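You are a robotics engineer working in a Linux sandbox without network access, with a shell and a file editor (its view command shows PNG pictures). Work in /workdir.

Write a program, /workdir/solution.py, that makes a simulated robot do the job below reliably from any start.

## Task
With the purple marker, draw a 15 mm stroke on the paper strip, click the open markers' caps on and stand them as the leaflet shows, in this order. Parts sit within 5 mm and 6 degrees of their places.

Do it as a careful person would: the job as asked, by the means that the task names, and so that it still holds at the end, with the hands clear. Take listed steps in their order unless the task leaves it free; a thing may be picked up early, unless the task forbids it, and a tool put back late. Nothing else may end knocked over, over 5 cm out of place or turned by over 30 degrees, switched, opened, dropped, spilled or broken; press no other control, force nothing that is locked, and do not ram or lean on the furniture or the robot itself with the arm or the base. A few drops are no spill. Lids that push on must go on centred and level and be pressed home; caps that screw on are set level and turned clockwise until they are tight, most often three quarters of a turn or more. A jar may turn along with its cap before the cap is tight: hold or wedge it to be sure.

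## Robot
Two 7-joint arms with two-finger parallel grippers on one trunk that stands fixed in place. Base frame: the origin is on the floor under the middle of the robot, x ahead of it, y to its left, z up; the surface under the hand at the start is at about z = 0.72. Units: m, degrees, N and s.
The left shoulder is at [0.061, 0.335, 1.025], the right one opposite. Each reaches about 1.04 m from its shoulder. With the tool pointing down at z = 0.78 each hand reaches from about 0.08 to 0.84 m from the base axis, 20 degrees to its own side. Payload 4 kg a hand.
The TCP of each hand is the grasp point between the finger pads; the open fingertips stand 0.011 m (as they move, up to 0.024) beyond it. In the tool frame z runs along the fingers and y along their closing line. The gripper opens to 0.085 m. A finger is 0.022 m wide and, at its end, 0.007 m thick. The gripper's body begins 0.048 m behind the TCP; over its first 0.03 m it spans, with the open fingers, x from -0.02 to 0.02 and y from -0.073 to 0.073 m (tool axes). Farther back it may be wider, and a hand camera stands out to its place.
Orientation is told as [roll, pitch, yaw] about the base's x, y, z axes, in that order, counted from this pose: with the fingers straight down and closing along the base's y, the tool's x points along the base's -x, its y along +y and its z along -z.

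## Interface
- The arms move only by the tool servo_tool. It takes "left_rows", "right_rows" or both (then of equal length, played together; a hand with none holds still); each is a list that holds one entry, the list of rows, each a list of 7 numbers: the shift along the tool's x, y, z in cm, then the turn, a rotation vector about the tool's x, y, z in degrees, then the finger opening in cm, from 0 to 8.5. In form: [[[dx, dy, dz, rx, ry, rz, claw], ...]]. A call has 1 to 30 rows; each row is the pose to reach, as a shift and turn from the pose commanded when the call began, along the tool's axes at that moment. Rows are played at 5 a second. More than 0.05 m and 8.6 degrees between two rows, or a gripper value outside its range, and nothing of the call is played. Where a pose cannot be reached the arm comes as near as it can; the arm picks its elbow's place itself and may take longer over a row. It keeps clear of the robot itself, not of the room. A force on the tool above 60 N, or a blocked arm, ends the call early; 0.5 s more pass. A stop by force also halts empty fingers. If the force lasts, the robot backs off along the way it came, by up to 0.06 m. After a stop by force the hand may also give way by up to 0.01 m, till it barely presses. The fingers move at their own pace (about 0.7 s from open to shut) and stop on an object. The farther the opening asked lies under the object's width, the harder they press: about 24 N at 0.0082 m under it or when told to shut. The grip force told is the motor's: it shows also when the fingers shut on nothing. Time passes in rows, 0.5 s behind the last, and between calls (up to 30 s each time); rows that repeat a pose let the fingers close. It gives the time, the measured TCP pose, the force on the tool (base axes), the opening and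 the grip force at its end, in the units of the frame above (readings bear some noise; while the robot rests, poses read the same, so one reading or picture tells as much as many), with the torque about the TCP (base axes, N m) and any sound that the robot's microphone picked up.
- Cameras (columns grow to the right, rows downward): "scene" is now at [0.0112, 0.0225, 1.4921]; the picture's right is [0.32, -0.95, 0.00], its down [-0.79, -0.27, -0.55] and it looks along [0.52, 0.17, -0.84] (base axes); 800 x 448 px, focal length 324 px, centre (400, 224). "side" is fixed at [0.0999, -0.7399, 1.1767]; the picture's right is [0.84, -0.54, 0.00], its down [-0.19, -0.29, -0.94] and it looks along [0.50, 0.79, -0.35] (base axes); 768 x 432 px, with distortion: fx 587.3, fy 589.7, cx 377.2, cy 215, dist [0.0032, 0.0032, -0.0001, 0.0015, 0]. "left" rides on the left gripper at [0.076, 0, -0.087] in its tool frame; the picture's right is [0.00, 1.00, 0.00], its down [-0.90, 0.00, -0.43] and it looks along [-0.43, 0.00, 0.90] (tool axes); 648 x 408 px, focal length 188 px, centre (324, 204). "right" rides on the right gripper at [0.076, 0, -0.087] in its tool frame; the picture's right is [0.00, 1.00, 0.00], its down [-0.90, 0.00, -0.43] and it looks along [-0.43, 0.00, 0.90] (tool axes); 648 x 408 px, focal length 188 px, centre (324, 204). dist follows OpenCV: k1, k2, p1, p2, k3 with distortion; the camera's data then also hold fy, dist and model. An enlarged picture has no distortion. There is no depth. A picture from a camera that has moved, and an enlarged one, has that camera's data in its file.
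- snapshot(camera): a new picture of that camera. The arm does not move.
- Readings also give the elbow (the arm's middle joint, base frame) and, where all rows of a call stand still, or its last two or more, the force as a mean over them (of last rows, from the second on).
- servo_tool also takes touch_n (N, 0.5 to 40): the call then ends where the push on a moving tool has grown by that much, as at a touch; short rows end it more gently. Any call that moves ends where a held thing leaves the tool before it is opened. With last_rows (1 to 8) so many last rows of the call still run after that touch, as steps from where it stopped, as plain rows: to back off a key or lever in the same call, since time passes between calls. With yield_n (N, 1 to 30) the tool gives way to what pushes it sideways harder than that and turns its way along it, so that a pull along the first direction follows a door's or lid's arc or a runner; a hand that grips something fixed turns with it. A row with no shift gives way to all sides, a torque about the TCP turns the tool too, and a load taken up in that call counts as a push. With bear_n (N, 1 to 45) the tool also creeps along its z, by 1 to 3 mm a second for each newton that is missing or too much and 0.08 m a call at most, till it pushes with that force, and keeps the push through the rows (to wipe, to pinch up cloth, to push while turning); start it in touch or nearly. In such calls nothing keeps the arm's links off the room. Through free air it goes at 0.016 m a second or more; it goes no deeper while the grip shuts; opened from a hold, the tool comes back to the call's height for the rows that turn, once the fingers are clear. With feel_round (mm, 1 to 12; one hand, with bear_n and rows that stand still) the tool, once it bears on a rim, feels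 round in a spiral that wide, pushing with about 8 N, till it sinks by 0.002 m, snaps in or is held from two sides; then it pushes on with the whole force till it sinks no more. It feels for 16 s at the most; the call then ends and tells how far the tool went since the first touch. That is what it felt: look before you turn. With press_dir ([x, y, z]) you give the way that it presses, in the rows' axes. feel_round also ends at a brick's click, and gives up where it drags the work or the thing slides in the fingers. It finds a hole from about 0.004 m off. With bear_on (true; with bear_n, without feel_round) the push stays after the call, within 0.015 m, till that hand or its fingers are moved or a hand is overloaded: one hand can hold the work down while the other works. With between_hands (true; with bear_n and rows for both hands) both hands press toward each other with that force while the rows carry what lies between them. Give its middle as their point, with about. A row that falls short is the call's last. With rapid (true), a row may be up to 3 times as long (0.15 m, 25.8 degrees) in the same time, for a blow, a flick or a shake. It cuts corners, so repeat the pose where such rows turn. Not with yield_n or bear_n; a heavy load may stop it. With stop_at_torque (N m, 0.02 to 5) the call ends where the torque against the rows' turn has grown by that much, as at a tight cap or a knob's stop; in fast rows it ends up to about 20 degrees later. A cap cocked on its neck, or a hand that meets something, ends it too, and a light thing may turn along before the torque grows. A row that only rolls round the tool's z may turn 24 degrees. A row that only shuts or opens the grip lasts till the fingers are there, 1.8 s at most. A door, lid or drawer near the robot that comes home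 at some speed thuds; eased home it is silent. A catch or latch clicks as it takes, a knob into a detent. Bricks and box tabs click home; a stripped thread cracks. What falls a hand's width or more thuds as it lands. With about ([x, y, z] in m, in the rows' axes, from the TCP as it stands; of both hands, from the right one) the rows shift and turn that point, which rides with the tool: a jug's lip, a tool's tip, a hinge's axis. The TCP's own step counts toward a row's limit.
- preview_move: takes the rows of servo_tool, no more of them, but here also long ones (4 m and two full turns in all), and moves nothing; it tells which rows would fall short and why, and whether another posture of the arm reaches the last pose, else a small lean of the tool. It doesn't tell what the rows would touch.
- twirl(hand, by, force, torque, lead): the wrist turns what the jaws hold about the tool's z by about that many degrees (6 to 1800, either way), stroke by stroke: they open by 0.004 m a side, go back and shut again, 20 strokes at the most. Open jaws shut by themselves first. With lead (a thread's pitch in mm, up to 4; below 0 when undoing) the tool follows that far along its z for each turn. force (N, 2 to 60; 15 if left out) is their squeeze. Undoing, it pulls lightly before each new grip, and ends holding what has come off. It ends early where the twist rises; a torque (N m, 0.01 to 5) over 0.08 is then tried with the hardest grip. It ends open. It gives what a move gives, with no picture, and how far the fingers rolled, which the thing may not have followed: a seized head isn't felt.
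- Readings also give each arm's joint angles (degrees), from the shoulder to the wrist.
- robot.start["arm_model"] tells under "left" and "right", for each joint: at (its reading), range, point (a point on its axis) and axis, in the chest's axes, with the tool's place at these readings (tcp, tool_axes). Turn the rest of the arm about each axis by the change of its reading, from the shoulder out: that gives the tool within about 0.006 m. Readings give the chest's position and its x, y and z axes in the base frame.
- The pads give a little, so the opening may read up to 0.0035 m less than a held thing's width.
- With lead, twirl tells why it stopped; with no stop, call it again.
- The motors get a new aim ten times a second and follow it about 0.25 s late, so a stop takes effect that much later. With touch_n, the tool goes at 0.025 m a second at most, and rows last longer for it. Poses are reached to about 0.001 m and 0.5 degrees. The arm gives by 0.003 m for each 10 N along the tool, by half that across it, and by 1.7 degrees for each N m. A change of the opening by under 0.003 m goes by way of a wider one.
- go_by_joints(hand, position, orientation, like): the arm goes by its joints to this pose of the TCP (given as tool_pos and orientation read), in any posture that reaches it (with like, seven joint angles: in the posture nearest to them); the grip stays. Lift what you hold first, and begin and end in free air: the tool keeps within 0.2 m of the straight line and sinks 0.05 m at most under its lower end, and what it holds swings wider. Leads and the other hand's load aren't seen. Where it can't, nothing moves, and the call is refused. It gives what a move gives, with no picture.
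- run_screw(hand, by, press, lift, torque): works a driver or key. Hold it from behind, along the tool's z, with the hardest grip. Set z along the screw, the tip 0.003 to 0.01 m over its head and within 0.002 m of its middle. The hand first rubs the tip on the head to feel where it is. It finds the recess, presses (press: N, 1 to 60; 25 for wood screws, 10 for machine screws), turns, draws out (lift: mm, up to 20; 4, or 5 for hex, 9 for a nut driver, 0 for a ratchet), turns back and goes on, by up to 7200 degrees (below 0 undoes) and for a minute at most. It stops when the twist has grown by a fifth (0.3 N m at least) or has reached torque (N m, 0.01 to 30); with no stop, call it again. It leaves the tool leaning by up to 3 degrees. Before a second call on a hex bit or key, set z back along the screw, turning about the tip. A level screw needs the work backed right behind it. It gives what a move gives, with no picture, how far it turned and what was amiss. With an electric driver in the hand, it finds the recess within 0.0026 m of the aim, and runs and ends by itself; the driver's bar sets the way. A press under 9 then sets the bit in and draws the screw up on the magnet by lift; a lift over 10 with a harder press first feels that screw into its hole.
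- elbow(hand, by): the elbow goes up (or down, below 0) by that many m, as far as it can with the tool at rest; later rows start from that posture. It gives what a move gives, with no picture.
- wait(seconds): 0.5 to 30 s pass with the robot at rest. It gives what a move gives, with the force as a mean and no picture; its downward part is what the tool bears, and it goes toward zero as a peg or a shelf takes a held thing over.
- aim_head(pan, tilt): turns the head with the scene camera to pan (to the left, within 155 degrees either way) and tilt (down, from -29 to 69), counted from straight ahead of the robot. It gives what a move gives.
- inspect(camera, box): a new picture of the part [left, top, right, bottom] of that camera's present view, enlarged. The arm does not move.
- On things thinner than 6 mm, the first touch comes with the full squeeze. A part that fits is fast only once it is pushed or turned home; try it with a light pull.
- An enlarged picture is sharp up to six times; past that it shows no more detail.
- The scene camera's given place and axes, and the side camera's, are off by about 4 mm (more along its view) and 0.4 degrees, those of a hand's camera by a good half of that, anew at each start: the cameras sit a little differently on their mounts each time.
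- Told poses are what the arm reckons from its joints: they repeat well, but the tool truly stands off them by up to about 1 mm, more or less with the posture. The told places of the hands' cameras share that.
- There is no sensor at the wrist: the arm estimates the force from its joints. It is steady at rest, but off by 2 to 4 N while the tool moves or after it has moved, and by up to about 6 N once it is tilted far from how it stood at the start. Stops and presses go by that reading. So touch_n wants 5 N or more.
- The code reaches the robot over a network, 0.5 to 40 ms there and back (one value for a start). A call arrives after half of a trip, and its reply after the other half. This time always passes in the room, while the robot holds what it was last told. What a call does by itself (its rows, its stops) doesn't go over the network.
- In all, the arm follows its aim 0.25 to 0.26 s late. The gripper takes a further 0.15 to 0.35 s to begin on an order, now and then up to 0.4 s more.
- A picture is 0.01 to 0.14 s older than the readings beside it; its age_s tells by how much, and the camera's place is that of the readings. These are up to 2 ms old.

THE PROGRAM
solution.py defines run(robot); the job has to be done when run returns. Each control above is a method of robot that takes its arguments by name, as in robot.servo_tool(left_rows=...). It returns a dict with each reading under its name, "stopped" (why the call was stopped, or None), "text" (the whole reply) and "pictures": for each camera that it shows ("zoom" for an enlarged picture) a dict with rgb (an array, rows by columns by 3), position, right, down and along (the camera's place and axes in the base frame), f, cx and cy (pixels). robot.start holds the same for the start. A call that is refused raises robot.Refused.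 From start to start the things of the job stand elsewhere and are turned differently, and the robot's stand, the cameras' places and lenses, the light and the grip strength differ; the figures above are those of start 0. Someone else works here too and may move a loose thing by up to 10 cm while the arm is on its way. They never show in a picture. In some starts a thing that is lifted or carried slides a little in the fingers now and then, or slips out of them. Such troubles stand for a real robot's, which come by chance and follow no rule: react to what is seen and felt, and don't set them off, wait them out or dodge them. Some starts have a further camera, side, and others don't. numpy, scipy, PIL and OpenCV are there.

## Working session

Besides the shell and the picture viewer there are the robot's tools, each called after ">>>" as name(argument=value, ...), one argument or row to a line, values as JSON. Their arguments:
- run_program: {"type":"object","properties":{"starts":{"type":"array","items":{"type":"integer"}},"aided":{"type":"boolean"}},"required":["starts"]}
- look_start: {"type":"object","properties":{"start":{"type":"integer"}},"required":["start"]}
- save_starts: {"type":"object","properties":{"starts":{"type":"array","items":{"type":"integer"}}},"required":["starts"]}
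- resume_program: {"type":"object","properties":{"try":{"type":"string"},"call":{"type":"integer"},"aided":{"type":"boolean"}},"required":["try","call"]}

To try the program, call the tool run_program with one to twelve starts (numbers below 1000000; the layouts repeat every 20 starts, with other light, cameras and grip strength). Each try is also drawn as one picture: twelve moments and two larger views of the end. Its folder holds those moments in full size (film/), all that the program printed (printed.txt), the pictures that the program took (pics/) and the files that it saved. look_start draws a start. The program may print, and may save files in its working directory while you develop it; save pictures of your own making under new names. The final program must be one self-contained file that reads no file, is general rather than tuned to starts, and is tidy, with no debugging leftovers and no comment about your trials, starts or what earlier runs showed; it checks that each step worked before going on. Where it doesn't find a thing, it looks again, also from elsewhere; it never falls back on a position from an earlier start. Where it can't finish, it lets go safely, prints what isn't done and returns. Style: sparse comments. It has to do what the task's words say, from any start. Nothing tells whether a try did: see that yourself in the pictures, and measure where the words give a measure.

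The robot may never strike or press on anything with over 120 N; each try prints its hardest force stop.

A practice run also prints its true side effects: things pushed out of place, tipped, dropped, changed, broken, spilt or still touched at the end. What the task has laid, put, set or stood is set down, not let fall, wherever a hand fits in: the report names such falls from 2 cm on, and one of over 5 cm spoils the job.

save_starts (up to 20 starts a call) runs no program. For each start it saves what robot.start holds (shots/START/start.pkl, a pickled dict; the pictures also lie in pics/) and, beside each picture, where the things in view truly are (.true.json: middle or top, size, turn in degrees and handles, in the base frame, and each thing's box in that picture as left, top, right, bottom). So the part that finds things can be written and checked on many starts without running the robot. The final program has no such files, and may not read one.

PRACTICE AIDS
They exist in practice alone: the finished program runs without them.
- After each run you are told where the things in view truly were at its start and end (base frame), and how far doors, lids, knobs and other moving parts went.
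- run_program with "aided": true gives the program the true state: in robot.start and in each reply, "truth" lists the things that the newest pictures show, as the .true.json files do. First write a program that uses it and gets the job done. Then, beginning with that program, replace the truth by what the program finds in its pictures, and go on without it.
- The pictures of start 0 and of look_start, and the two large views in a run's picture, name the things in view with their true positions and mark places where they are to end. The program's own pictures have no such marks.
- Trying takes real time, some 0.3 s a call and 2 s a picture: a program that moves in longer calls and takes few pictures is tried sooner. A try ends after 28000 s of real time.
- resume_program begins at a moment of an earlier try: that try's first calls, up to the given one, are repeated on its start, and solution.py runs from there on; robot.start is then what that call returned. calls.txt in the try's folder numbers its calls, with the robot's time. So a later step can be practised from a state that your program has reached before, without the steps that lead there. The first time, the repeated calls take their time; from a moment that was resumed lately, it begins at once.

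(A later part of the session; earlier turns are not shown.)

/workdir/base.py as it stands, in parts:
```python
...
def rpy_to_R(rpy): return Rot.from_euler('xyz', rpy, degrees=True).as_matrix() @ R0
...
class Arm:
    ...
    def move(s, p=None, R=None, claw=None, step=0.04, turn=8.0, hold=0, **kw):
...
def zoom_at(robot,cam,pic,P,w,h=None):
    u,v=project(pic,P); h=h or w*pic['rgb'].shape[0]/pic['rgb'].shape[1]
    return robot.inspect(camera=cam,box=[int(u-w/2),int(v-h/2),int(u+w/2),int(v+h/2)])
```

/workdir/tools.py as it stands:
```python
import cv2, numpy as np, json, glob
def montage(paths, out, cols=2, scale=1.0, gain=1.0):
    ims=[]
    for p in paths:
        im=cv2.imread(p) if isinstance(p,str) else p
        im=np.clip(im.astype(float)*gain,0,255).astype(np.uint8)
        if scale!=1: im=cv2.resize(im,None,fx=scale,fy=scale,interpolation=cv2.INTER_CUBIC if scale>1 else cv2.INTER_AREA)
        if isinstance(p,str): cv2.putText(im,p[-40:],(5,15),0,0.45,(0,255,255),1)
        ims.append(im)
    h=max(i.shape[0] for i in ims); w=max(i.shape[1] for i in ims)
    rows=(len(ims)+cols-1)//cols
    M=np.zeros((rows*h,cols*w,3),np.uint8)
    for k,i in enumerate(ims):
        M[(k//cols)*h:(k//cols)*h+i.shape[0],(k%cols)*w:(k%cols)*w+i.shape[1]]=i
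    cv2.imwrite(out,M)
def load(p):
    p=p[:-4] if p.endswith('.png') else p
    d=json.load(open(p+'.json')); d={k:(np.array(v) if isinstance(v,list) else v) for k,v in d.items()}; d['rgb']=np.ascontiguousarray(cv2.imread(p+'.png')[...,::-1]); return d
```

View /workdir/tmp/a.png

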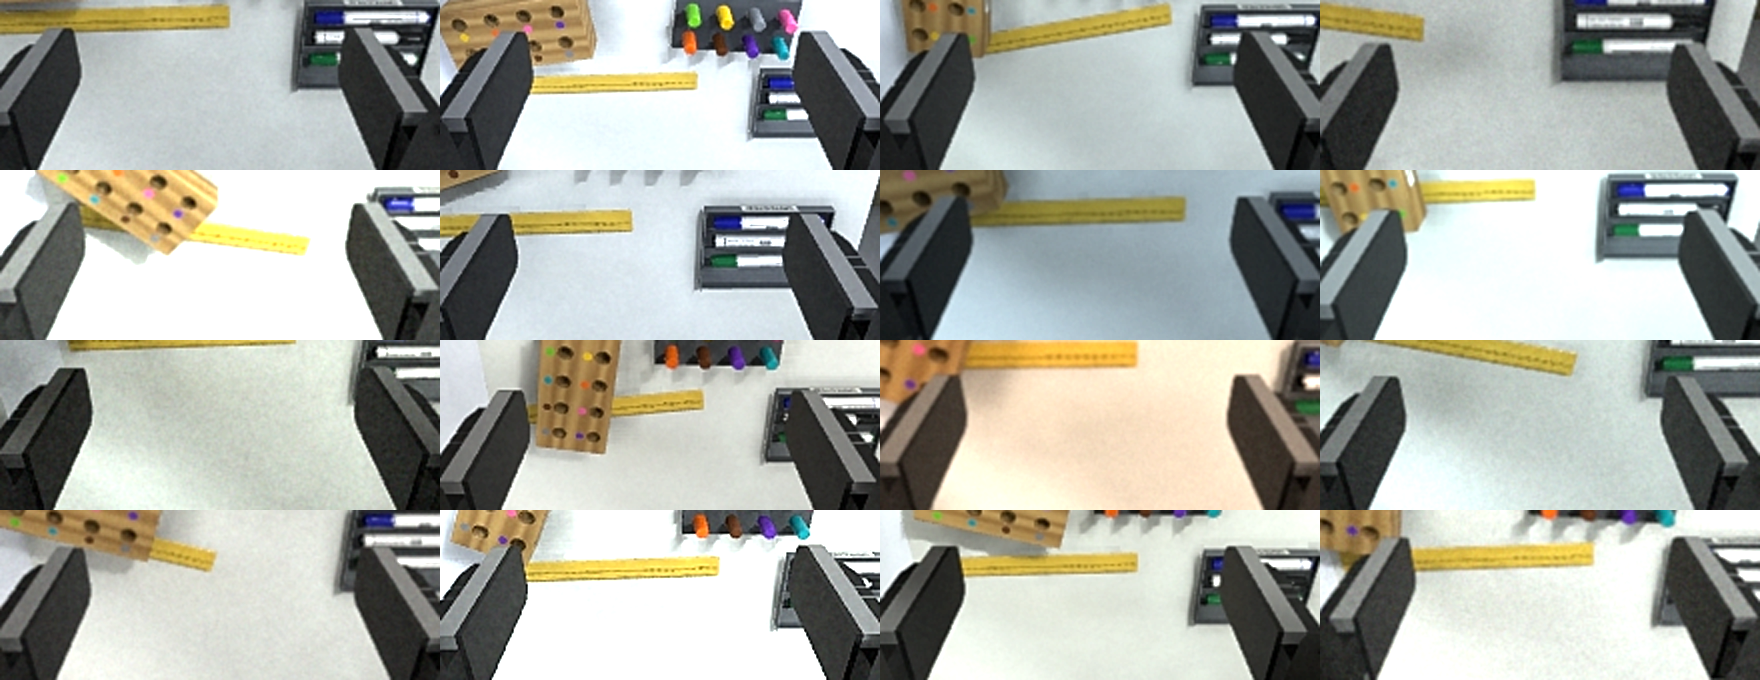

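```bash
cd /workdir; python3 - <<'E'
s=open('base.py').read()
s=s.replace("""    return robot.inspect(camera=cam,box=[int(u-w/2),int(v-h/2),int(u+w/2),int(v+h/2)])""","""    H,W=pic['rgb'].shape[:2]
    u=np.clip(u,w/2,W-w/2); v=np.clip(v,h/2,H-h/2)
    return robot.inspect(camera=cam,box=[int(u-w/2),int(v-h/2),int(u+w/2),int(v+h/2)])""")
open('base.py','w').write(s)
E
cat > body.py <<'E'
import pickle
def ori(yaw,pitch=0,roll=0): return Rot.from_euler('ZYX',[yaw,pitch,roll],degrees=True).as_matrix()@rpy_to_R([0,0,180])
def run(robot):
    L,Rr=Arm(robot,'left'),Arm(robot,'right')
    T={t['name']:t for t in robot.start['truth']}
    out={'truth':T}
    def snap(tag,a,P=None,w=None):
        r=robot.snapshot(camera=a.name); pic=r['pictures'][a.name]
        pic['tcp'],pic['R']=a.pos.copy(),a.rot.copy(); pic['truth']=r.get('truth'); out[tag]=pic
        if P is not None:
            z=zoom_at(robot,a.name,pic,P,w)['pictures']['zoom']; z['tcp'],z['R']=pic['tcp'],pic['R']; out[tag+'_zoom']=z
    for a,p in ((L,[0.57,0.33,0.99]),(Rr,[0.57,-0.17,0.99])):
        m=robot.start['arm_model'][a.name]
        s=-np.sign(m['at'][6]*m['axis'][6][2])
        a.move((a.p+p)/2,rpy_to_R([0,0,90*s]))
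        r=a.move(p,ori(0),hold=1); print(a.name,r[a.name+'_joint angles'],r[a.name+'_elbow'])
    snap('L_survey',L); snap('R_survey',Rr)
    tray=np.array(T['grey marker']['centre']); stand=np.array(T['bamboo stand']['centre']); paper=np.array(T['paper strip']['centre'])
    caps=(np.array(T['lime marker cap']['centre'])+T['teal marker cap']['centre'])/2
    for a,c,n in ((Rr,tray+[0,-0.015,0],'R'),(L,stand*0.5+caps*0.5,'L')):
        if a is L: Rr.move([0.45,-0.3,0.99])
        p=np.array([c[0],c[1],0.88])
        for k,(dp,R) in enumerate([([0,0,0],ori(-80)),([0,0,0],ori(0)),([0,0,0],ori(80)),([-0.07,0,-0.01],ori(0,-30)),([0,0.07,-0.01],ori(0,0,-28)),([0,-0.07,-0.01],ori(0,0,28))]):
            a.move(p+dp,R,hold=2); snap(f'{n}_cal{k}',a)
    L.move([caps[0]-0.05,caps[1],0.86],ori(0),hold=1); snap('caps',L,caps,220)
    L.move([stand[0]-0.04,stand[1],0.93],hold=1); snap('stand',L,stand,260)
    L.move([0.5,0.45,0.99])
    Rr.move([tray[0]-0.03,tray[1]-0.015,0.86],ori(0),hold=1); snap('tray',Rr,tray+[0,-0.015,0],300)
    Rr.move([paper[0]-0.08,paper[1]-0.08,0.95],ori(-70),hold=1); snap('paper',Rr,paper,330)
    print(Rr.pos-Rr.p)
    pickle.dump(out,open('data.pkl','wb'))
E
cat base.py body.py > solution.py
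```

```text
(no output)
```

>>> run_program(
  starts=[20,21,22],
  aided=true,
)

```text
start 20: the program ran to its end; ended at 60 s after 44 calls; force stops 0; side effects: none; picture: runs/007_start20/film.png
truly, at the start (base frame, m): purple marker middle [0.485, -0.075, 0.738], turned -94.0 degrees; paper strip middle [0.625, 0.072, 0.724], its own corners [[0.476, 0.118, 0.722], [0.477, 0.024, 0.736], [0.774, 0.028, 0.733], [0.773, 0.123, 0.721]], 100% lying open; bamboo stand middle [0.54, 0.195, 0.743], turned -87.0 degrees; yellow marker middle [0.479, -0.168, 0.738], turned -94.0 degrees; orange marker middle [0.488, -0.013, 0.738], turned -93.0 degrees; pink marker middle [0.475, -0.23, 0.738], turned -94.0 degrees; lime marker middle [0.481, -0.137, 0.738], turned -94.0 degrees; teal marker middle [0.487, -0.044, 0.738], turned -94.0 degrees; brown marker middle [0.477, -0.197, 0.738], turned -94.0 degrees; grey marker middle [0.483, -0.106, 0.738], turned -93.0 degrees; yellow marker cap middle [0.516, 0.467, 0.745], turned -94.0 degrees; orange marker cap middle [0.558, 0.423, 0.745], turned -94.0 degrees; pink marker cap middle [0.521, 0.551, 0.745], turned -94.0 degrees; purple marker cap middle [0.563, 0.507, 0.745], turned -94.0 degrees; lime marker cap middle [0.514, 0.426, 0.745], turned -94.0 degrees; teal marker cap middle [0.565, 0.549, 0.745], turned -94.0 degrees
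truly, at the end (base frame, m): purple marker middle [0.485, -0.075, 0.738], turned -94.0 degrees; paper strip middle [0.625, 0.072, 0.724], its own corners [[0.476, 0.118, 0.722], [0.477, 0.024, 0.736], [0.774, 0.028, 0.733], [0.773, 0.123, 0.721]], 100% lying open; bamboo stand middle [0.54, 0.195, 0.743], turned -87.0 degrees; yellow marker middle [0.479, -0.168, 0.738], turned -94.0 degrees; orange marker middle [0.488, -0.013, 0.738], turned -93.0 degrees; pink marker middle [0.475, -0.23, 0.738], turned -94.0 degrees; lime marker middle [0.481, -0.137, 0.738], turned -94.0 degrees; teal marker middle [0.487, -0.044, 0.738], turned -94.0 degrees; brown marker middle [0.477, -0.197, 0.738], turned -94.0 degrees; grey marker middle [0.483, -0.106, 0.738], turned -93.0 degrees; yellow marker cap middle [0.516, 0.467, 0.745], turned -94.0 degrees; orange marker cap middle [0.558, 0.423, 0.745], turned -94.0 degrees; pink marker cap middle [0.521, 0.551, 0.745], turned -94.0 degrees; purple marker cap middle [0.563, 0.507, 0.745], turned -94.0 degrees; lime marker cap middle [0.514, 0.426, 0.745], turned -94.0 degrees; teal marker cap middle [0.565, 0.549, 0.745], turned -94.0 degrees
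left [-3.2, 30.1, -5.2, 76.7, 2.9, 73.5, -2.2] [0.2699, 0.347, 1.3889]
right [38.5, 36.5, 40.1, 72.1, -23.2, 79.5, 0.1] [0.2632, -0.1772, 1.361]
[-0.0008  0.0003  0.0002]

start 21: the program ran to its end; ended at 59 s after 44 calls; force stops 0; side effects: none; picture: runs/007_start21/film.png
truly, at the start (base frame, m): purple marker middle [0.566, -0.268, 0.738], turned -94.0 degrees; paper strip middle [0.725, -0.128, 0.724], its own corners [[0.576, -0.082, 0.722], [0.578, -0.175, 0.739], [0.869, -0.168, 0.747], [0.872, -0.077, 0.727]], 100% lying open; bamboo stand middle [0.624, 0.001, 0.743], turned 99.0 degrees; yellow marker middle [0.558, -0.361, 0.738], turned -94.0 degrees; orange marker middle [0.57, -0.206, 0.738], turned -94.0 degrees; pink marker middle [0.554, -0.423, 0.738], turned -95.0 degrees; lime marker middle [0.561, -0.33, 0.738], turned -95.0 degrees; teal marker middle [0.568, -0.237, 0.738], turned -95.0 degrees; brown marker middle [0.556, -0.39, 0.738], turned -94.0 degrees; grey marker middle [0.563, -0.299, 0.738], turned -94.0 degrees; yellow marker cap middle [0.606, 0.274, 0.745], turned -94.0 degrees; orange marker cap middle [0.647, 0.228, 0.745], turned -94.0 degrees; pink marker cap middle [0.613, 0.357, 0.745], turned -94.0 degrees; purple marker cap middle [0.653, 0.312, 0.745], turned -94.0 degrees; lime marker cap middle [0.603, 0.232, 0.745], turned -94.0 degrees; teal marker cap middle [0.657, 0.354, 0.745], turned -94.0 degrees
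truly, at the end (base frame, m): purple marker middle [0.566, -0.268, 0.738], turned -94.0 degrees; paper strip middle [0.725, -0.128, 0.724], its own corners [[0.576, -0.082, 0.722], [0.578, -0.175, 0.739], [0.869, -0.168, 0.747], [0.872, -0.077, 0.727]], 100% lying open; bamboo stand middle [0.624, 0.001, 0.743], turned 99.0 degrees; yellow marker middle [0.558, -0.361, 0.738], turned -94.0 degrees; orange marker middle [0.57, -0.206, 0.738], turned -94.0 degrees; pink marker middle [0.554, -0.423, 0.738], turned -95.0 degrees; lime marker middle [0.561, -0.33, 0.738], turned -95.0 degrees; teal marker middle [0.568, -0.237, 0.738], turned -95.0 degrees; brown marker middle [0.556, -0.39, 0.738], turned -94.0 degrees; grey marker middle [0.563, -0.299, 0.738], turned -94.0 degrees; yellow marker cap middle [0.606, 0.274, 0.745], turned -94.0 degrees; orange marker cap middle [0.647, 0.228, 0.745], turned -94.0 degrees; pink marker cap middle [0.613, 0.357, 0.745], turned -94.0 degrees; purple marker cap middle [0.653, 0.312, 0.745], turned -94.0 degrees; lime marker cap middle [0.603, 0.232, 0.745], turned -94.0 degrees; teal marker cap middle [0.657, 0.354, 0.745], turned -94.0 degrees
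left [-9.8, 31.1, -16.3, 76.3, 8.6, 74.0, -6.8] [0.2721, 0.372, 1.3861]
right [10.6, 34.0, -11.8, 70.7, 6.5, 76.1, -21.8] [0.291, -0.292, 1.3741]
[-0.0003  0.0009 -0.0005]

start 22: the program ran to its end; ended at 58 s after 44 calls; force stops 0; side effects: none; picture: runs/007_start22/film.png
truly, at the start (base frame, m): purple marker middle [0.528, -0.128, 0.738], turned -94.0 degrees; paper strip middle [0.676, 0.077, 0.724], its own corners [[0.53, 0.13, 0.722], [0.526, 0.036, 0.735], [0.822, 0.029, 0.746], [0.826, 0.119, 0.72]], 100% lying open; bamboo stand middle [0.615, 0.212, 0.743], turned 173.0 degrees; yellow marker middle [0.522, -0.221, 0.738], turned -94.0 degrees; orange marker middle [0.532, -0.066, 0.738], turned -94.0 degrees; pink marker middle [0.518, -0.283, 0.738], turned -94.0 degrees; lime marker middle [0.524, -0.19, 0.738], turned -94.0 degrees; teal marker middle [0.53, -0.097, 0.738], turned -94.0 degrees; brown marker middle [0.52, -0.25, 0.738], turned -94.0 degrees; grey marker middle [0.526, -0.159, 0.738], turned -94.0 degrees; yellow marker cap middle [0.562, 0.414, 0.745], turned -94.0 degrees; orange marker cap middle [0.603, 0.369, 0.745], turned -94.0 degrees; pink marker cap middle [0.568, 0.498, 0.745], turned -94.0 degrees; purple marker cap middle [0.609, 0.453, 0.745], turned -94.0 degrees; lime marker cap middle [0.56, 0.372, 0.745], turned -94.0 degrees; teal marker cap middle [0.612, 0.495, 0.745], turned -94.0 degrees
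truly, at the end (base frame, m): purple marker middle [0.528, -0.128, 0.738], turned -94.0 degrees; paper strip middle [0.676, 0.077, 0.724], its own corners [[0.53, 0.13, 0.722], [0.526, 0.036, 0.735], [0.822, 0.029, 0.746], [0.826, 0.119, 0.72]], 100% lying open; bamboo stand middle [0.615, 0.212, 0.743], turned 173.0 degrees; yellow marker middle [0.522, -0.221, 0.738], turned -94.0 degrees; orange marker middle [0.532, -0.066, 0.738], turned -94.0 degrees; pink marker middle [0.518, -0.283, 0.738], turned -94.0 degrees; lime marker middle [0.524, -0.19, 0.738], turned -94.0 degrees; teal marker middle [0.53, -0.097, 0.738], turned -94.0 degrees; brown marker middle [0.52, -0.25, 0.738], turned -94.0 degrees; grey marker middle [0.526, -0.159, 0.738], turned -94.0 degrees; yellow marker cap middle [0.562, 0.414, 0.745], turned -94.0 degrees; orange marker cap middle [0.603, 0.369, 0.745], turned -94.0 degrees; pink marker cap middle [0.568, 0.498, 0.745], turned -94.0 degrees; purple marker cap middle [0.609, 0.453, 0.745], turned -94.0 degrees; lime marker cap middle [0.56, 0.372, 0.745], turned -94.0 degrees; teal marker cap middle [0.612, 0.495, 0.745], turned -94.0 degrees
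left [13.1, 30.6, 22.5, 77.4, -11.8, 74.5, 10.0] [0.272, 0.287, 1.386]
right [22.6, 33.2, 9.7, 71.3, -5.7, 76.0, -12.9] [0.276, -0.246, 1.3761]
[1.e-04 6.e-04 3.e-04]
```

```bash
cd /workdir; ls runs/007_start20; cat > cal.py <<'E'
import pickle,numpy as np,cv2,time,sys,glob
from scipy.optimize import least_squares
from scipy.spatial.transform import Rotation as Rot
TABLE=0.72
def axes(p): return np.stack([p['right'],p['down'],p['along']],1)
def pose(p,fix):
    A=axes(p); return p['position']+A@fix[:3], A@Rot.from_rotvec(fix[3:]).as_matrix()
def rays(p,uv,fix):
    o,A=pose(p,fix); d=np.c_[(uv[:,0]+0.5-p['cx'])/p['f'],(uv[:,1]+0.5-p['cy'])/p['f'],np.ones(len(uv))]@A.T
    return o,d/np.linalg.norm(d,axis=1,keepdims=True)
def feats(p,c,res=0.001,half=0.22,z=0.74):
    n=int(2*half/res); g=(np.arange(n)-n/2)*res
    P=np.stack(np.broadcast_arrays(c[0]+g[None,:],c[1]-g[:,None],z),-1)
    d=(P-p['position'])@axes(p); zc=np.maximum(d[...,2],1e-3)
    u=(p['cx']-0.5+p['f']*d[...,0]/zc).astype(np.float32); v=(p['cy']-0.5+p['f']*d[...,1]/zc).astype(np.float32)
    gray=cv2.cvtColor(p['rgb'],cv2.COLOR_RGB2GRAY)
    gray=cv2.normalize(np.sqrt(gray.astype(np.float32)),None,0,255,cv2.NORM_MINMAX).astype(np.uint8)
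    im=cv2.remap(gray,u,v,cv2.INTER_CUBIC)
    mask=((u>4)&(u<643)&(v>4)&(v<222)).astype(np.uint8)
    kp,des=cv2.SIFT_create(contrastThreshold=0.02,enable_precise_upscale=True).detectAndCompute(im,mask)
    xy=np.array([k.pt for k in kp],np.float32)
    uv=np.c_[cv2.remap(u,xy[None,:,0],xy[None,:,1],cv2.INTER_LINEAR)[0],cv2.remap(v,xy[None,:,0],xy[None,:,1],cv2.INTER_LINEAR)[0]]
    return uv,des,xy*res
def calibrate(pics,c):
    F=[feats(p,c) for p in pics]; pairs=[]
    for i in range(len(pics)):
        for j in range(i):
            m=[a for a,b in cv2.BFMatcher().knnMatch(F[i][1],F[j][1],k=2) if a.distance<0.75*b.distance]
            a=np.array([x.queryIdx for x in m]); b=np.array([x.trainIdx for x in m])
            k=np.linalg.norm(F[i][2][a]-F[j][2][b],axis=1)<0.03
            pairs.append((i,j,F[i][0][a[k]],F[j][0][b[k]]))
    def res(fix,ret=False):
        out=[];Z=[]
        for i,j,a,b in pairs:
            o1,d1=rays(pics[i],a,fix); o2,d2=rays(pics[j],b,fix)
            n=np.cross(d1,d2); s=np.linalg.norm(n,axis=1); out.append(n@(o2-o1)/s)
            if ret: Z.append(o1[2]+d1[:,2]*np.einsum('ij,ij->i',np.cross(o2-o1,d2),n)/s**2)
        out=np.concatenate(out)/0.0003
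        if ret: return out,np.concatenate(Z)
        return np.r_[out,fix[:3]/0.003,fix[3:]/0.005]
    r=least_squares(res,np.zeros(6),loss='soft_l1',x_scale=0.001)
    r=least_squares(res,r.x,loss='cauchy',x_scale=0.001)
    e,Z=res(r.x,True)
    return r.x,e,Z
if __name__=='__main__':
  for f in sorted(glob.glob('runs/*/data.pkl')):
    D=pickle.load(open(f,'rb'))
    for n in 'RL':
        pics=[D[f'{n}_cal{k}'] for k in range(6)]
        print([np.round(p['R'].T@(p['position']-p['tcp'])*1000,1).tolist() for p in pics])
        for sel in ([0,1,2,3,4,5],[0,2,4,5],[0,1,2,3]):
            t=time.time(); x,e,Z=calibrate([pics[k] for k in sel],pics[1]['tcp'])
            print(f[5:16],n,np.round(x[:3]*1000,2),np.round(np.degrees(x[3:]),2),len(e),(abs(e)<2).sum(),round(np.median(abs(e)),2),np.round(np.percentile(Z[abs(e)<2],[5,25,50,75,95]),4),round(time.time()-t,1))
E
python3 cal.py
```

```text
calls.txt
data.pkl
film
film.png
pics
printed.txt
solution.py
[[76.0, 0.1, -87.1], [75.8, 0.3, -87.1], [75.6, 0.2, -87.2], [75.8, 0.2, -87.1], [75.7, 0.4, -87.1], [75.9, 0.3, -87.3]]
007_start20 R [ -0.3  -30.33 239.59] [ 12.39  -3.22 -17.69] 343 129 3.59 [0.7335 0.7381 0.7394 0.7406 0.7557] 1.6
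007_start20 R [ -0.26 -30.29 239.42] [ 1.904e+01 -1.000e-02  3.000e-02] 97 57 1.35 [0.7312 0.737  0.738  0.7382 0.7421] 0.5
007_start20 R [ -0.25 -26.61 231.05] [ 6.59 -0.05 -0.12] 204 94 2.37 [0.7449 0.7455 0.7458 0.7482 0.7626] 0.6
[[75.2, -0.4, -86.9], [75.8, -0.5, -87.1], [76.5, 0.1, -86.9], [75.8, -0.6, -87.0], [75.8, -0.2, -87.5], [75.6, -0.3, -86.6]]
007_start20 L [-2.53 -4.74 24.82] [-0.08  0.18  0.5 ] 312 161 1.92 [0.7211 0.7243 0.7254 0.731  0.7639] 0.7
007_start20 L [ -0.33 -30.81 243.81] [ 0.03  0.09 -0.  ] 99 56 0.8 [0.7351 0.7361 0.7369 0.7411 0.7426] 0.4
007_start20 L [ -1.13 -24.49 174.54] [-3.36  0.26  0.19] 108 57 1.83 [0.7371 0.7383 0.7392 0.7413 0.7505] 0.4
[[76.1, -0.6, -87.5], [76.4, -0.3, -87.5], [75.9, 0.5, -87.5], [76.2, 0.1, -87.0], [76.0, 0.2, -87.3], [75.9, -0.1, -87.3]]
007_start21 R [  5.3  -27.91 213.87] [ -7.28 -14.26  29.31] 260 87 3.71 [0.7089 0.7393 0.7418 0.744  0.7619] 1.0
007_start21 R [ 2.2000e-01 -3.3750e+01  2.4644e+02] [ 1.864e+01  1.000e-02 -1.000e-02] 71 39 1.72 [0.7206 0.7305 0.7372 0.7403 0.7411] 0.5
007_start21 R [-1.68 -2.62 25.09] [ 0.06  0.21 -0.27] 161 103 1.12 [0.7233 0.7381 0.7398 0.7414 0.7459] 0.5
[[75.4, 0.4, -87.0], [75.3, -0.3, -87.0], [75.8, -0.6, -87.0], [75.4, -0.2, -87.4], [75.1, -0.2, -87.3], [75.2, -0.3, -87.0]]
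007_start21 L [ 1.74 -4.58 35.17] [ 0.04  0.03 -0.28] 304 147 2.05 [0.7211 0.7237 0.7257 0.7302 0.763 ] 0.6
007_start21 L [ -3.09 -15.01 110.99] [0.   1.54 0.  ] 94 43 2.61 [0.7247 0.7262 0.7277 0.7296 0.7494] 0.4
007_start21 L [ -3.52 -24.41 216.07] [ 3.000e-02  1.755e+01 -4.339e+01] 119 83 1.34 [0.7381 0.742  0.7428 0.7435 0.7487] 0.4
[[75.3, 0.5, -87.0], [75.5, -0.2, -87.1], [75.8, -0.3, -87.3], [75.4, -0.0, -87.5], [75.0, -0.1, -87.2], [75.1, -0.3, -87.6]]
007_start22 R [  3.43 -34.74 197.58] [-14.85  -4.87   0.06] 218 83 3.91 [0.7373 0.7399 0.7412 0.744  0.7501] 1.2
007_start22 R [ -0.25 -30.35 222.16] [ 0.07 -0.02 -0.  ] 63 26 2.96 [0.7296 0.732  0.7345 0.7381 0.744 ] 0.4
007_start22 R [  6.17 -28.77 212.03] [-11.2  -16.69  34.9 ] 132 75 1.68 [0.7246 0.7407 0.742  0.7446 0.7456] 0.5
[[76.2, -0.2, -87.0], [76.2, 0.3, -87.1], [75.5, 0.3, -86.9], [75.9, 0.3, -86.9], [76.0, 0.3, -87.0], [76.1, 0.2, -87.3]]
007_start22 L [ -4.6  -16.36 128.27] [-0.24  2.47 -3.46] 287 111 2.97 [0.7266 0.7323 0.7341 0.7355 0.7455] 0.6
007_start22 L [ -0.58 -30.47 238.46] [-0.07  9.06  0.05] 92 55 1.49 [0.7253 0.7375 0.7378 0.7395 0.7522] 0.4
007_start22 L [ -2.28 -24.44 221.65] [ -2.44  19.64 -46.07] 110 80 0.76 [0.7413 0.7465 0.7477 0.7481 0.7726] 0.5
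```

```bash
cd /workdir; python3 - <<'E'
s=open('cal.py').read()
s=s.replace("n=np.cross(d1,d2); s=np.linalg.norm(n,axis=1); out.append(n@(o2-o1)/s)","n=np.cross(d1,d2); s=np.linalg.norm(n,axis=1); t=o2-o1; out.append(n@t/np.sqrt((np.cross(t,d1)**2).sum(1)+(np.cross(t,d2)**2).sum(1)))")
s=s.replace("/0.0003\n","/0.0015\n")
s=s[:s.index("if __name__")]+'''
def from_tool(p):
    q=dict(p); a=np.radians(25.47); M=np.array([[0,1,0],[-np.cos(a),0,-np.sin(a)],[-np.sin(a),0,np.cos(a)]]).T
    A=p['R']@M; q['right'],q['down'],q['along']=A.T; q['position']=p['tcp']+p['R']@[0.0758,0,-0.0872]; return q
if __name__=='__main__':
  np.set_printoptions(suppress=True,linewidth=200)
  for f in sorted(glob.glob('runs/*/data.pkl')):
    D=pickle.load(open(f,'rb'))
    for n in 'RL':
      for mode in (0,1):
        pics=[D[f'{n}_cal{k}'] for k in range(6)]
        if mode: pics=[from_tool(p) for p in pics]
        for sel in ([0,1,2,3,4,5],[0,2,4,5]):
            t=time.time(); x,e,Z=calibrate([pics[k] for k in sel],pics[1]['tcp'])
            print(f[5:16],n,mode,np.round(x[:3]*1000,2),np.round(np.degrees(x[3:]),2),len(e),(abs(e)<2).sum(),round(np.median(abs(e)),2),np.round(np.percentile(Z[abs(e)<2],[5,25,50,75,95]),4),round(time.time()-t,1))
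'''
open('cal.py','w').write(s)
E
python3 cal.py; python3 -c "
from tools import *
import pickle
D=pickle.load(open('runs/007_start21/data.pkl','rb'))
montage([D[k]['rgb'][...,::-1] for k in ['L_survey','R_survey','R_cal0','R_cal3','R_cal4','L_cal0','L_cal1','L_cal3','caps_zoom','stand_zoom','tray_zoom','paper_zoom']],'tmp/a.png',3,0.9,1.3)"
```

```text
007_start20 R 0 [ 1.15 -1.84 -0.93] [ 0.27 -0.33  0.67] 343 218 1.1 [0.7199 0.7318 0.7391 0.7409 0.7448] 0.6
007_start20 R 0 [ 0.07 -1.87 -0.12] [ 0.28 -0.02  0.06] 97 62 0.94 [0.7198 0.7357 0.7398 0.7415 0.7448] 0.3
007_start20 R 1 [ 1.16 -1.78 -1.69] [ 0.28 -0.24  0.3 ] 335 220 1.28 [0.7198 0.7355 0.7391 0.7414 0.7468] 0.5
007_start20 R 1 [-0.01 -2.63 -0.57] [ 0.11  0.04 -0.06] 127 82 0.97 [0.7199 0.7333 0.7394 0.7425 0.7476] 0.3
007_start20 L 0 [-1.85 -1.69  0.03] [-0.    0.02  0.34] 312 212 1.05 [0.7181 0.7224 0.7236 0.7325 0.7662] 0.5
007_start20 L 0 [-2.11 -1.66 -0.56] [0.01 0.11 0.07] 99 58 1.43 [0.7173 0.7216 0.723  0.7246 0.7597] 0.3
007_start20 L 1 [-2.19 -1.33  0.39] [-0.02  0.06  0.6 ] 316 197 1.2 [0.7189 0.7229 0.724  0.7296 0.7664] 0.5
007_start20 L 1 [-2.01 -1.07 -0.48] [-0.01 -0.08  1.17] 87 52 1.12 [0.7179 0.7228 0.7235 0.7245 0.7574] 0.3
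007_start21 R 0 [-1.94  0.58 -3.62] [ 0.07  0.16 -0.05] 260 186 0.97 [0.7206 0.7371 0.7392 0.7415 0.7455] 0.6
007_start21 R 0 [-2.12  0.15 -0.28] [0.13 0.09 0.26] 71 48 0.97 [0.7198 0.7369 0.7393 0.7426 0.7472] 0.3
007_start21 R 1 [-2.45  0.06 -2.65] [-0.06  0.37 -0.35] 267 185 1.04 [0.7193 0.7379 0.7397 0.7415 0.7454] 0.6
007_start21 R 1 [-1.61 -0.71 -0.47] [-0.14  0.13  0.1 ] 74 56 0.77 [0.7205 0.7377 0.74   0.7416 0.7444] 0.3
007_start21 L 0 [ 2.09  0.09 -0.21] [ 0.16 -0.04  0.09] 304 204 1.18 [0.718  0.7209 0.7234 0.7296 0.7668] 0.5
007_start21 L 0 [ 0.53  0.12 -1.22] [0.12 0.29 0.07] 94 60 1.2 [0.7189 0.7206 0.723  0.7256 0.768 ] 0.3
007_start21 L 1 [1.6  0.86 0.51] [0.3  0.03 0.39] 281 196 1.03 [0.7183 0.7209 0.7235 0.7266 0.7663] 0.5
007_start21 L 1 [ 0.52  0.8  -0.3 ] [0.26 0.24 0.32] 92 61 0.92 [0.7187 0.7205 0.7231 0.7247 0.7367] 0.3
007_start22 R 0 [ 2.25  1.83 -6.2 ] [-0.26 -0.21  0.12] 218 135 1.11 [0.7253 0.738  0.7401 0.7429 0.7498] 0.6
007_start22 R 0 [2.17 1.21 0.36] [-0.16 -0.19 -0.06] 63 39 1.12 [0.7259 0.7378 0.7398 0.7426 0.7462] 0.3
007_start22 R 1 [ 1.71  1.21 -0.13] [-0.25 -0.05 -0.04] 233 150 1.19 [0.7227 0.7377 0.7399 0.7426 0.7498] 0.5
007_start22 R 1 [3.02 0.84 1.3 ] [-0.27 -0.2  -0.07] 76 51 0.82 [0.7327 0.7363 0.7401 0.7441 0.749 ] 0.3
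007_start22 L 0 [ -0.66   2.36 -23.52] [ 0.27 -0.04 -0.01] 287 175 1.39 [0.7164 0.7194 0.7214 0.7233 0.768 ] 0.5
007_start22 L 0 [-0.26 -0.51 -0.4 ] [ 0.32 -0.1   0.02] 92 48 1.88 [0.7157 0.7203 0.7229 0.7243 0.7312] 0.3
007_start22 L 1 [  0.03   3.06 -31.54] [ 0.26 -0.06 -0.52] 280 173 1.31 [0.7152 0.7188 0.7212 0.7236 0.7687] 0.5
007_start22 L 1 [-0.07 -1.51 -0.47] [ 0.11 -0.12 -0.22] 95 53 1.71 [0.7166 0.7205 0.7224 0.724  0.75  ] 0.3
```

View /workdir/tmp/a.png

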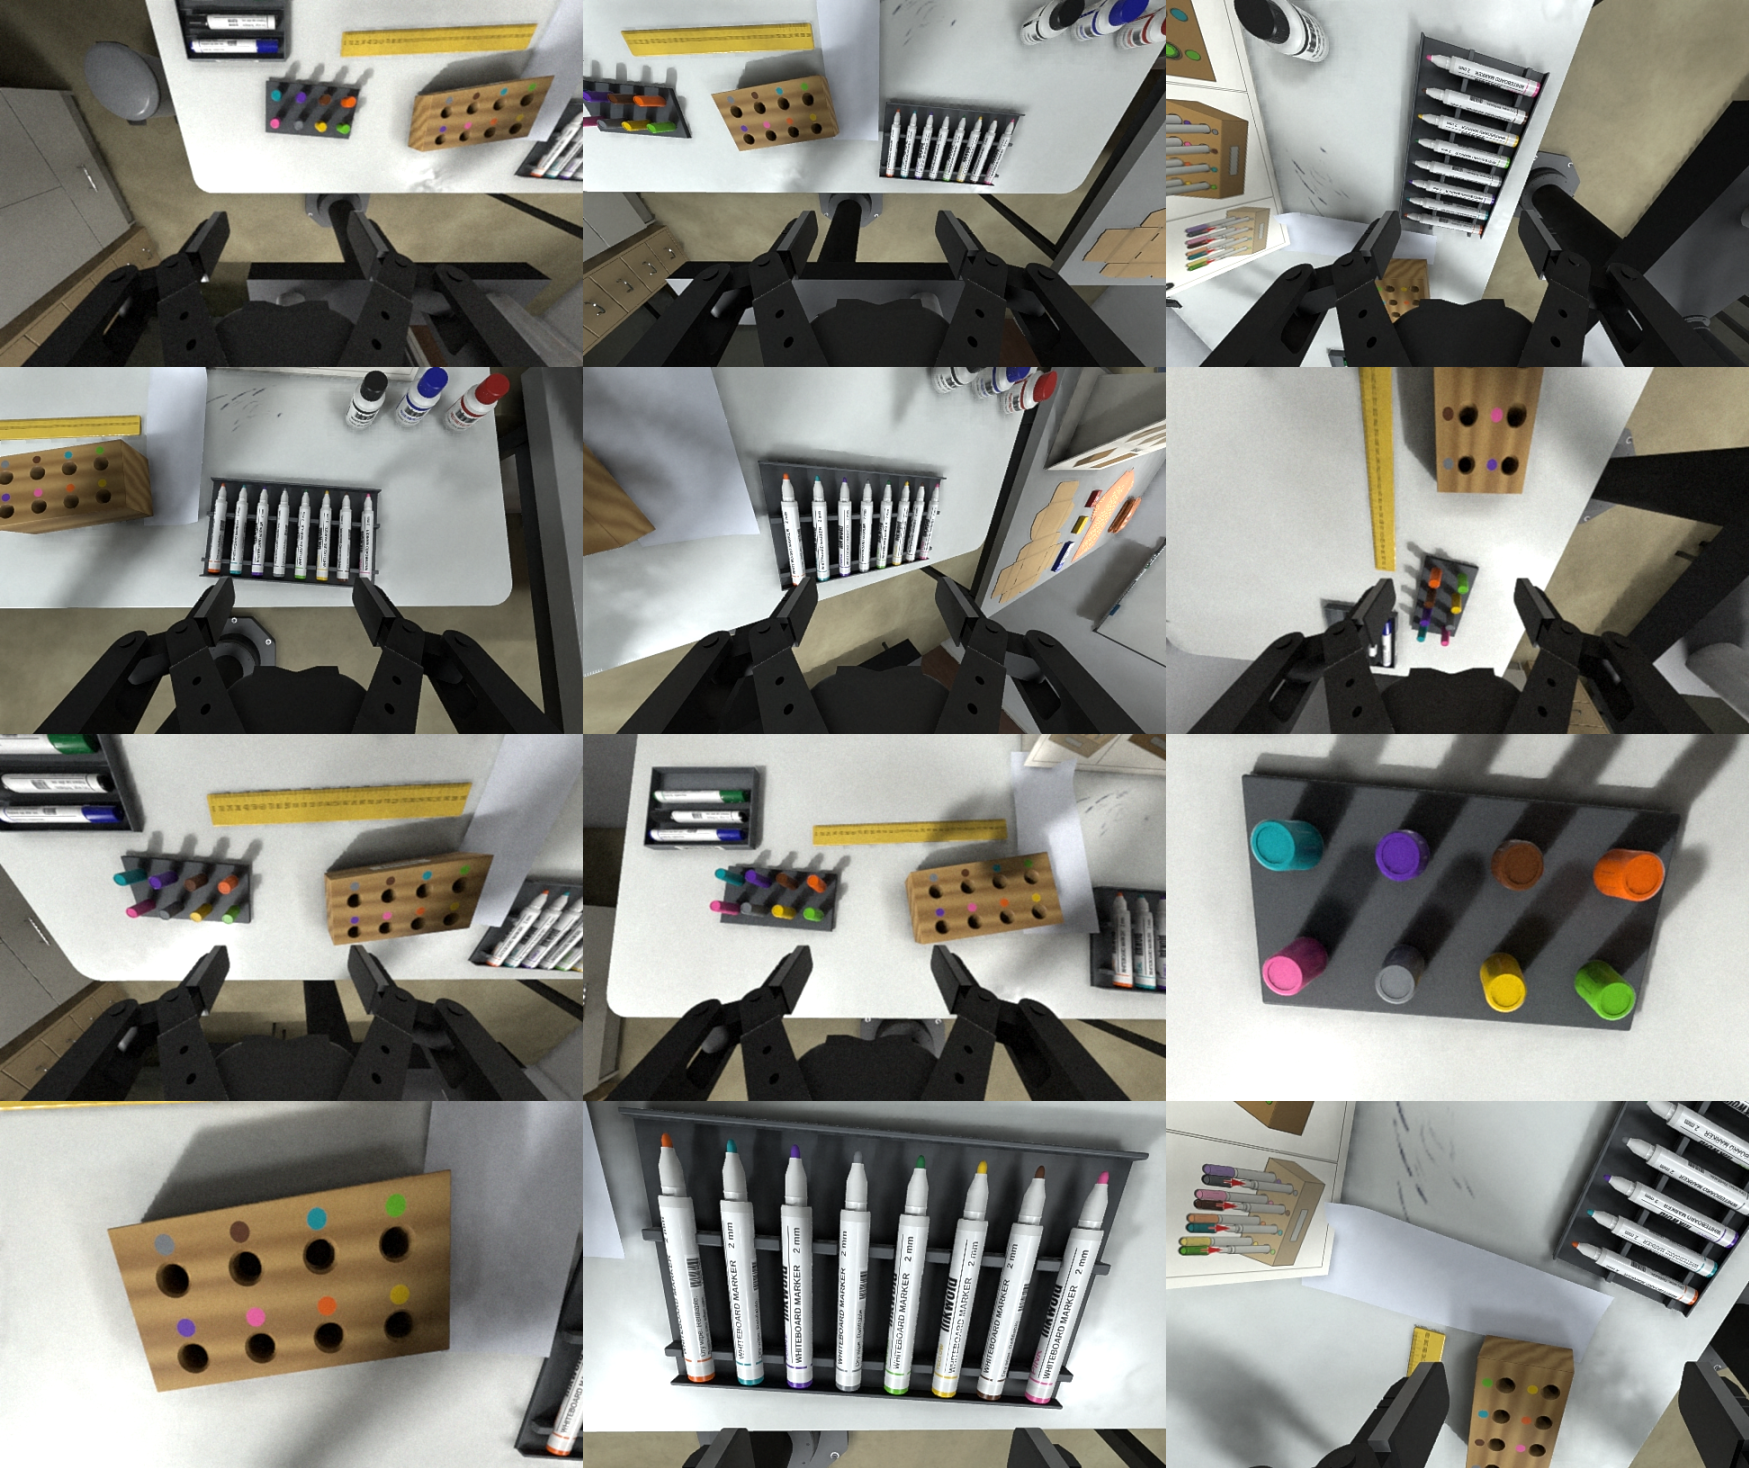

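```bash
cd /workdir; cat > body.py <<'E'
import pickle
def ori(yaw,pitch=0,roll=0): return Rot.from_euler('ZYX',[yaw,pitch,roll],degrees=True).as_matrix()@rpy_to_R([0,0,180])
def run(robot):
    L,Rr=Arm(robot,'left'),Arm(robot,'right')
    T={t['name']:t for t in robot.start['truth']}
    out={'truth':T}
    def keep(tag,a,r,k):
        pic=r['pictures'][k]; pic['tcp'],pic['R'],pic['gap']=a.pos.copy(),a.rot.copy(),a.gap; out[tag]=pic; return pic
    def snap(tag,a,P=None,w=None):
        pic=keep(tag,a,robot.snapshot(camera=a.name),a.name)
        if P is not None: keep(tag+'_zoom',a,zoom_at(robot,a.name,pic,P,w),'zoom')
    for a,p in ((L,[0.62,0.33,1.02]),(Rr,[0.62,-0.17,1.02])):
        m=robot.start['arm_model'][a.name]
        s=-np.sign(m['at'][6]*m['axis'][6][2])
        keep(a.name+'_f0',a,robot.inspect(camera=a.name,box=[204,200,444,350]),'zoom')
        a.move((a.p+p)/2,rpy_to_R([0,0,90*s]))
        keep(a.name+'_f1',a,robot.inspect(camera=a.name,box=[204,200,444,350]),'zoom')
        r=a.move(p,ori(0),hold=1); print(a.name,r[a.name+'_joint angles'],a.pos-a.p)
    snap('L_survey',L); snap('R_survey',Rr)
    tray=np.array(T['grey marker']['centre']); stand=np.array(T['bamboo stand']['centre']); paper=np.array(T['paper strip']['centre'])
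    caps=(np.array(T['lime marker cap']['centre'])+T['teal marker cap']['centre'])/2
    Rr.move([tray[0]-0.03,tray[1]-0.015,0.86],ori(0),hold=1); snap('tray',Rr,tray+[0,-0.015,0],300)
    L.move([caps[0]-0.05,caps[1],0.86],ori(0),hold=1); snap('caps',L,caps,220)
    L.move([stand[0]-0.04,stand[1],0.93],hold=1); snap('stand',L,stand,260)
    L.move([0.5,0.45,0.99])
    Rr.move([paper[0]-0.05,paper[1]-0.06,0.95],ori(-70),hold=1); snap('paper',Rr,paper,330)
    print(Rr.pos-Rr.p)
    pickle.dump(out,open('data2.pkl','wb'))
E
cat base.py body.py > solution.py
```

```text
(no output)
```

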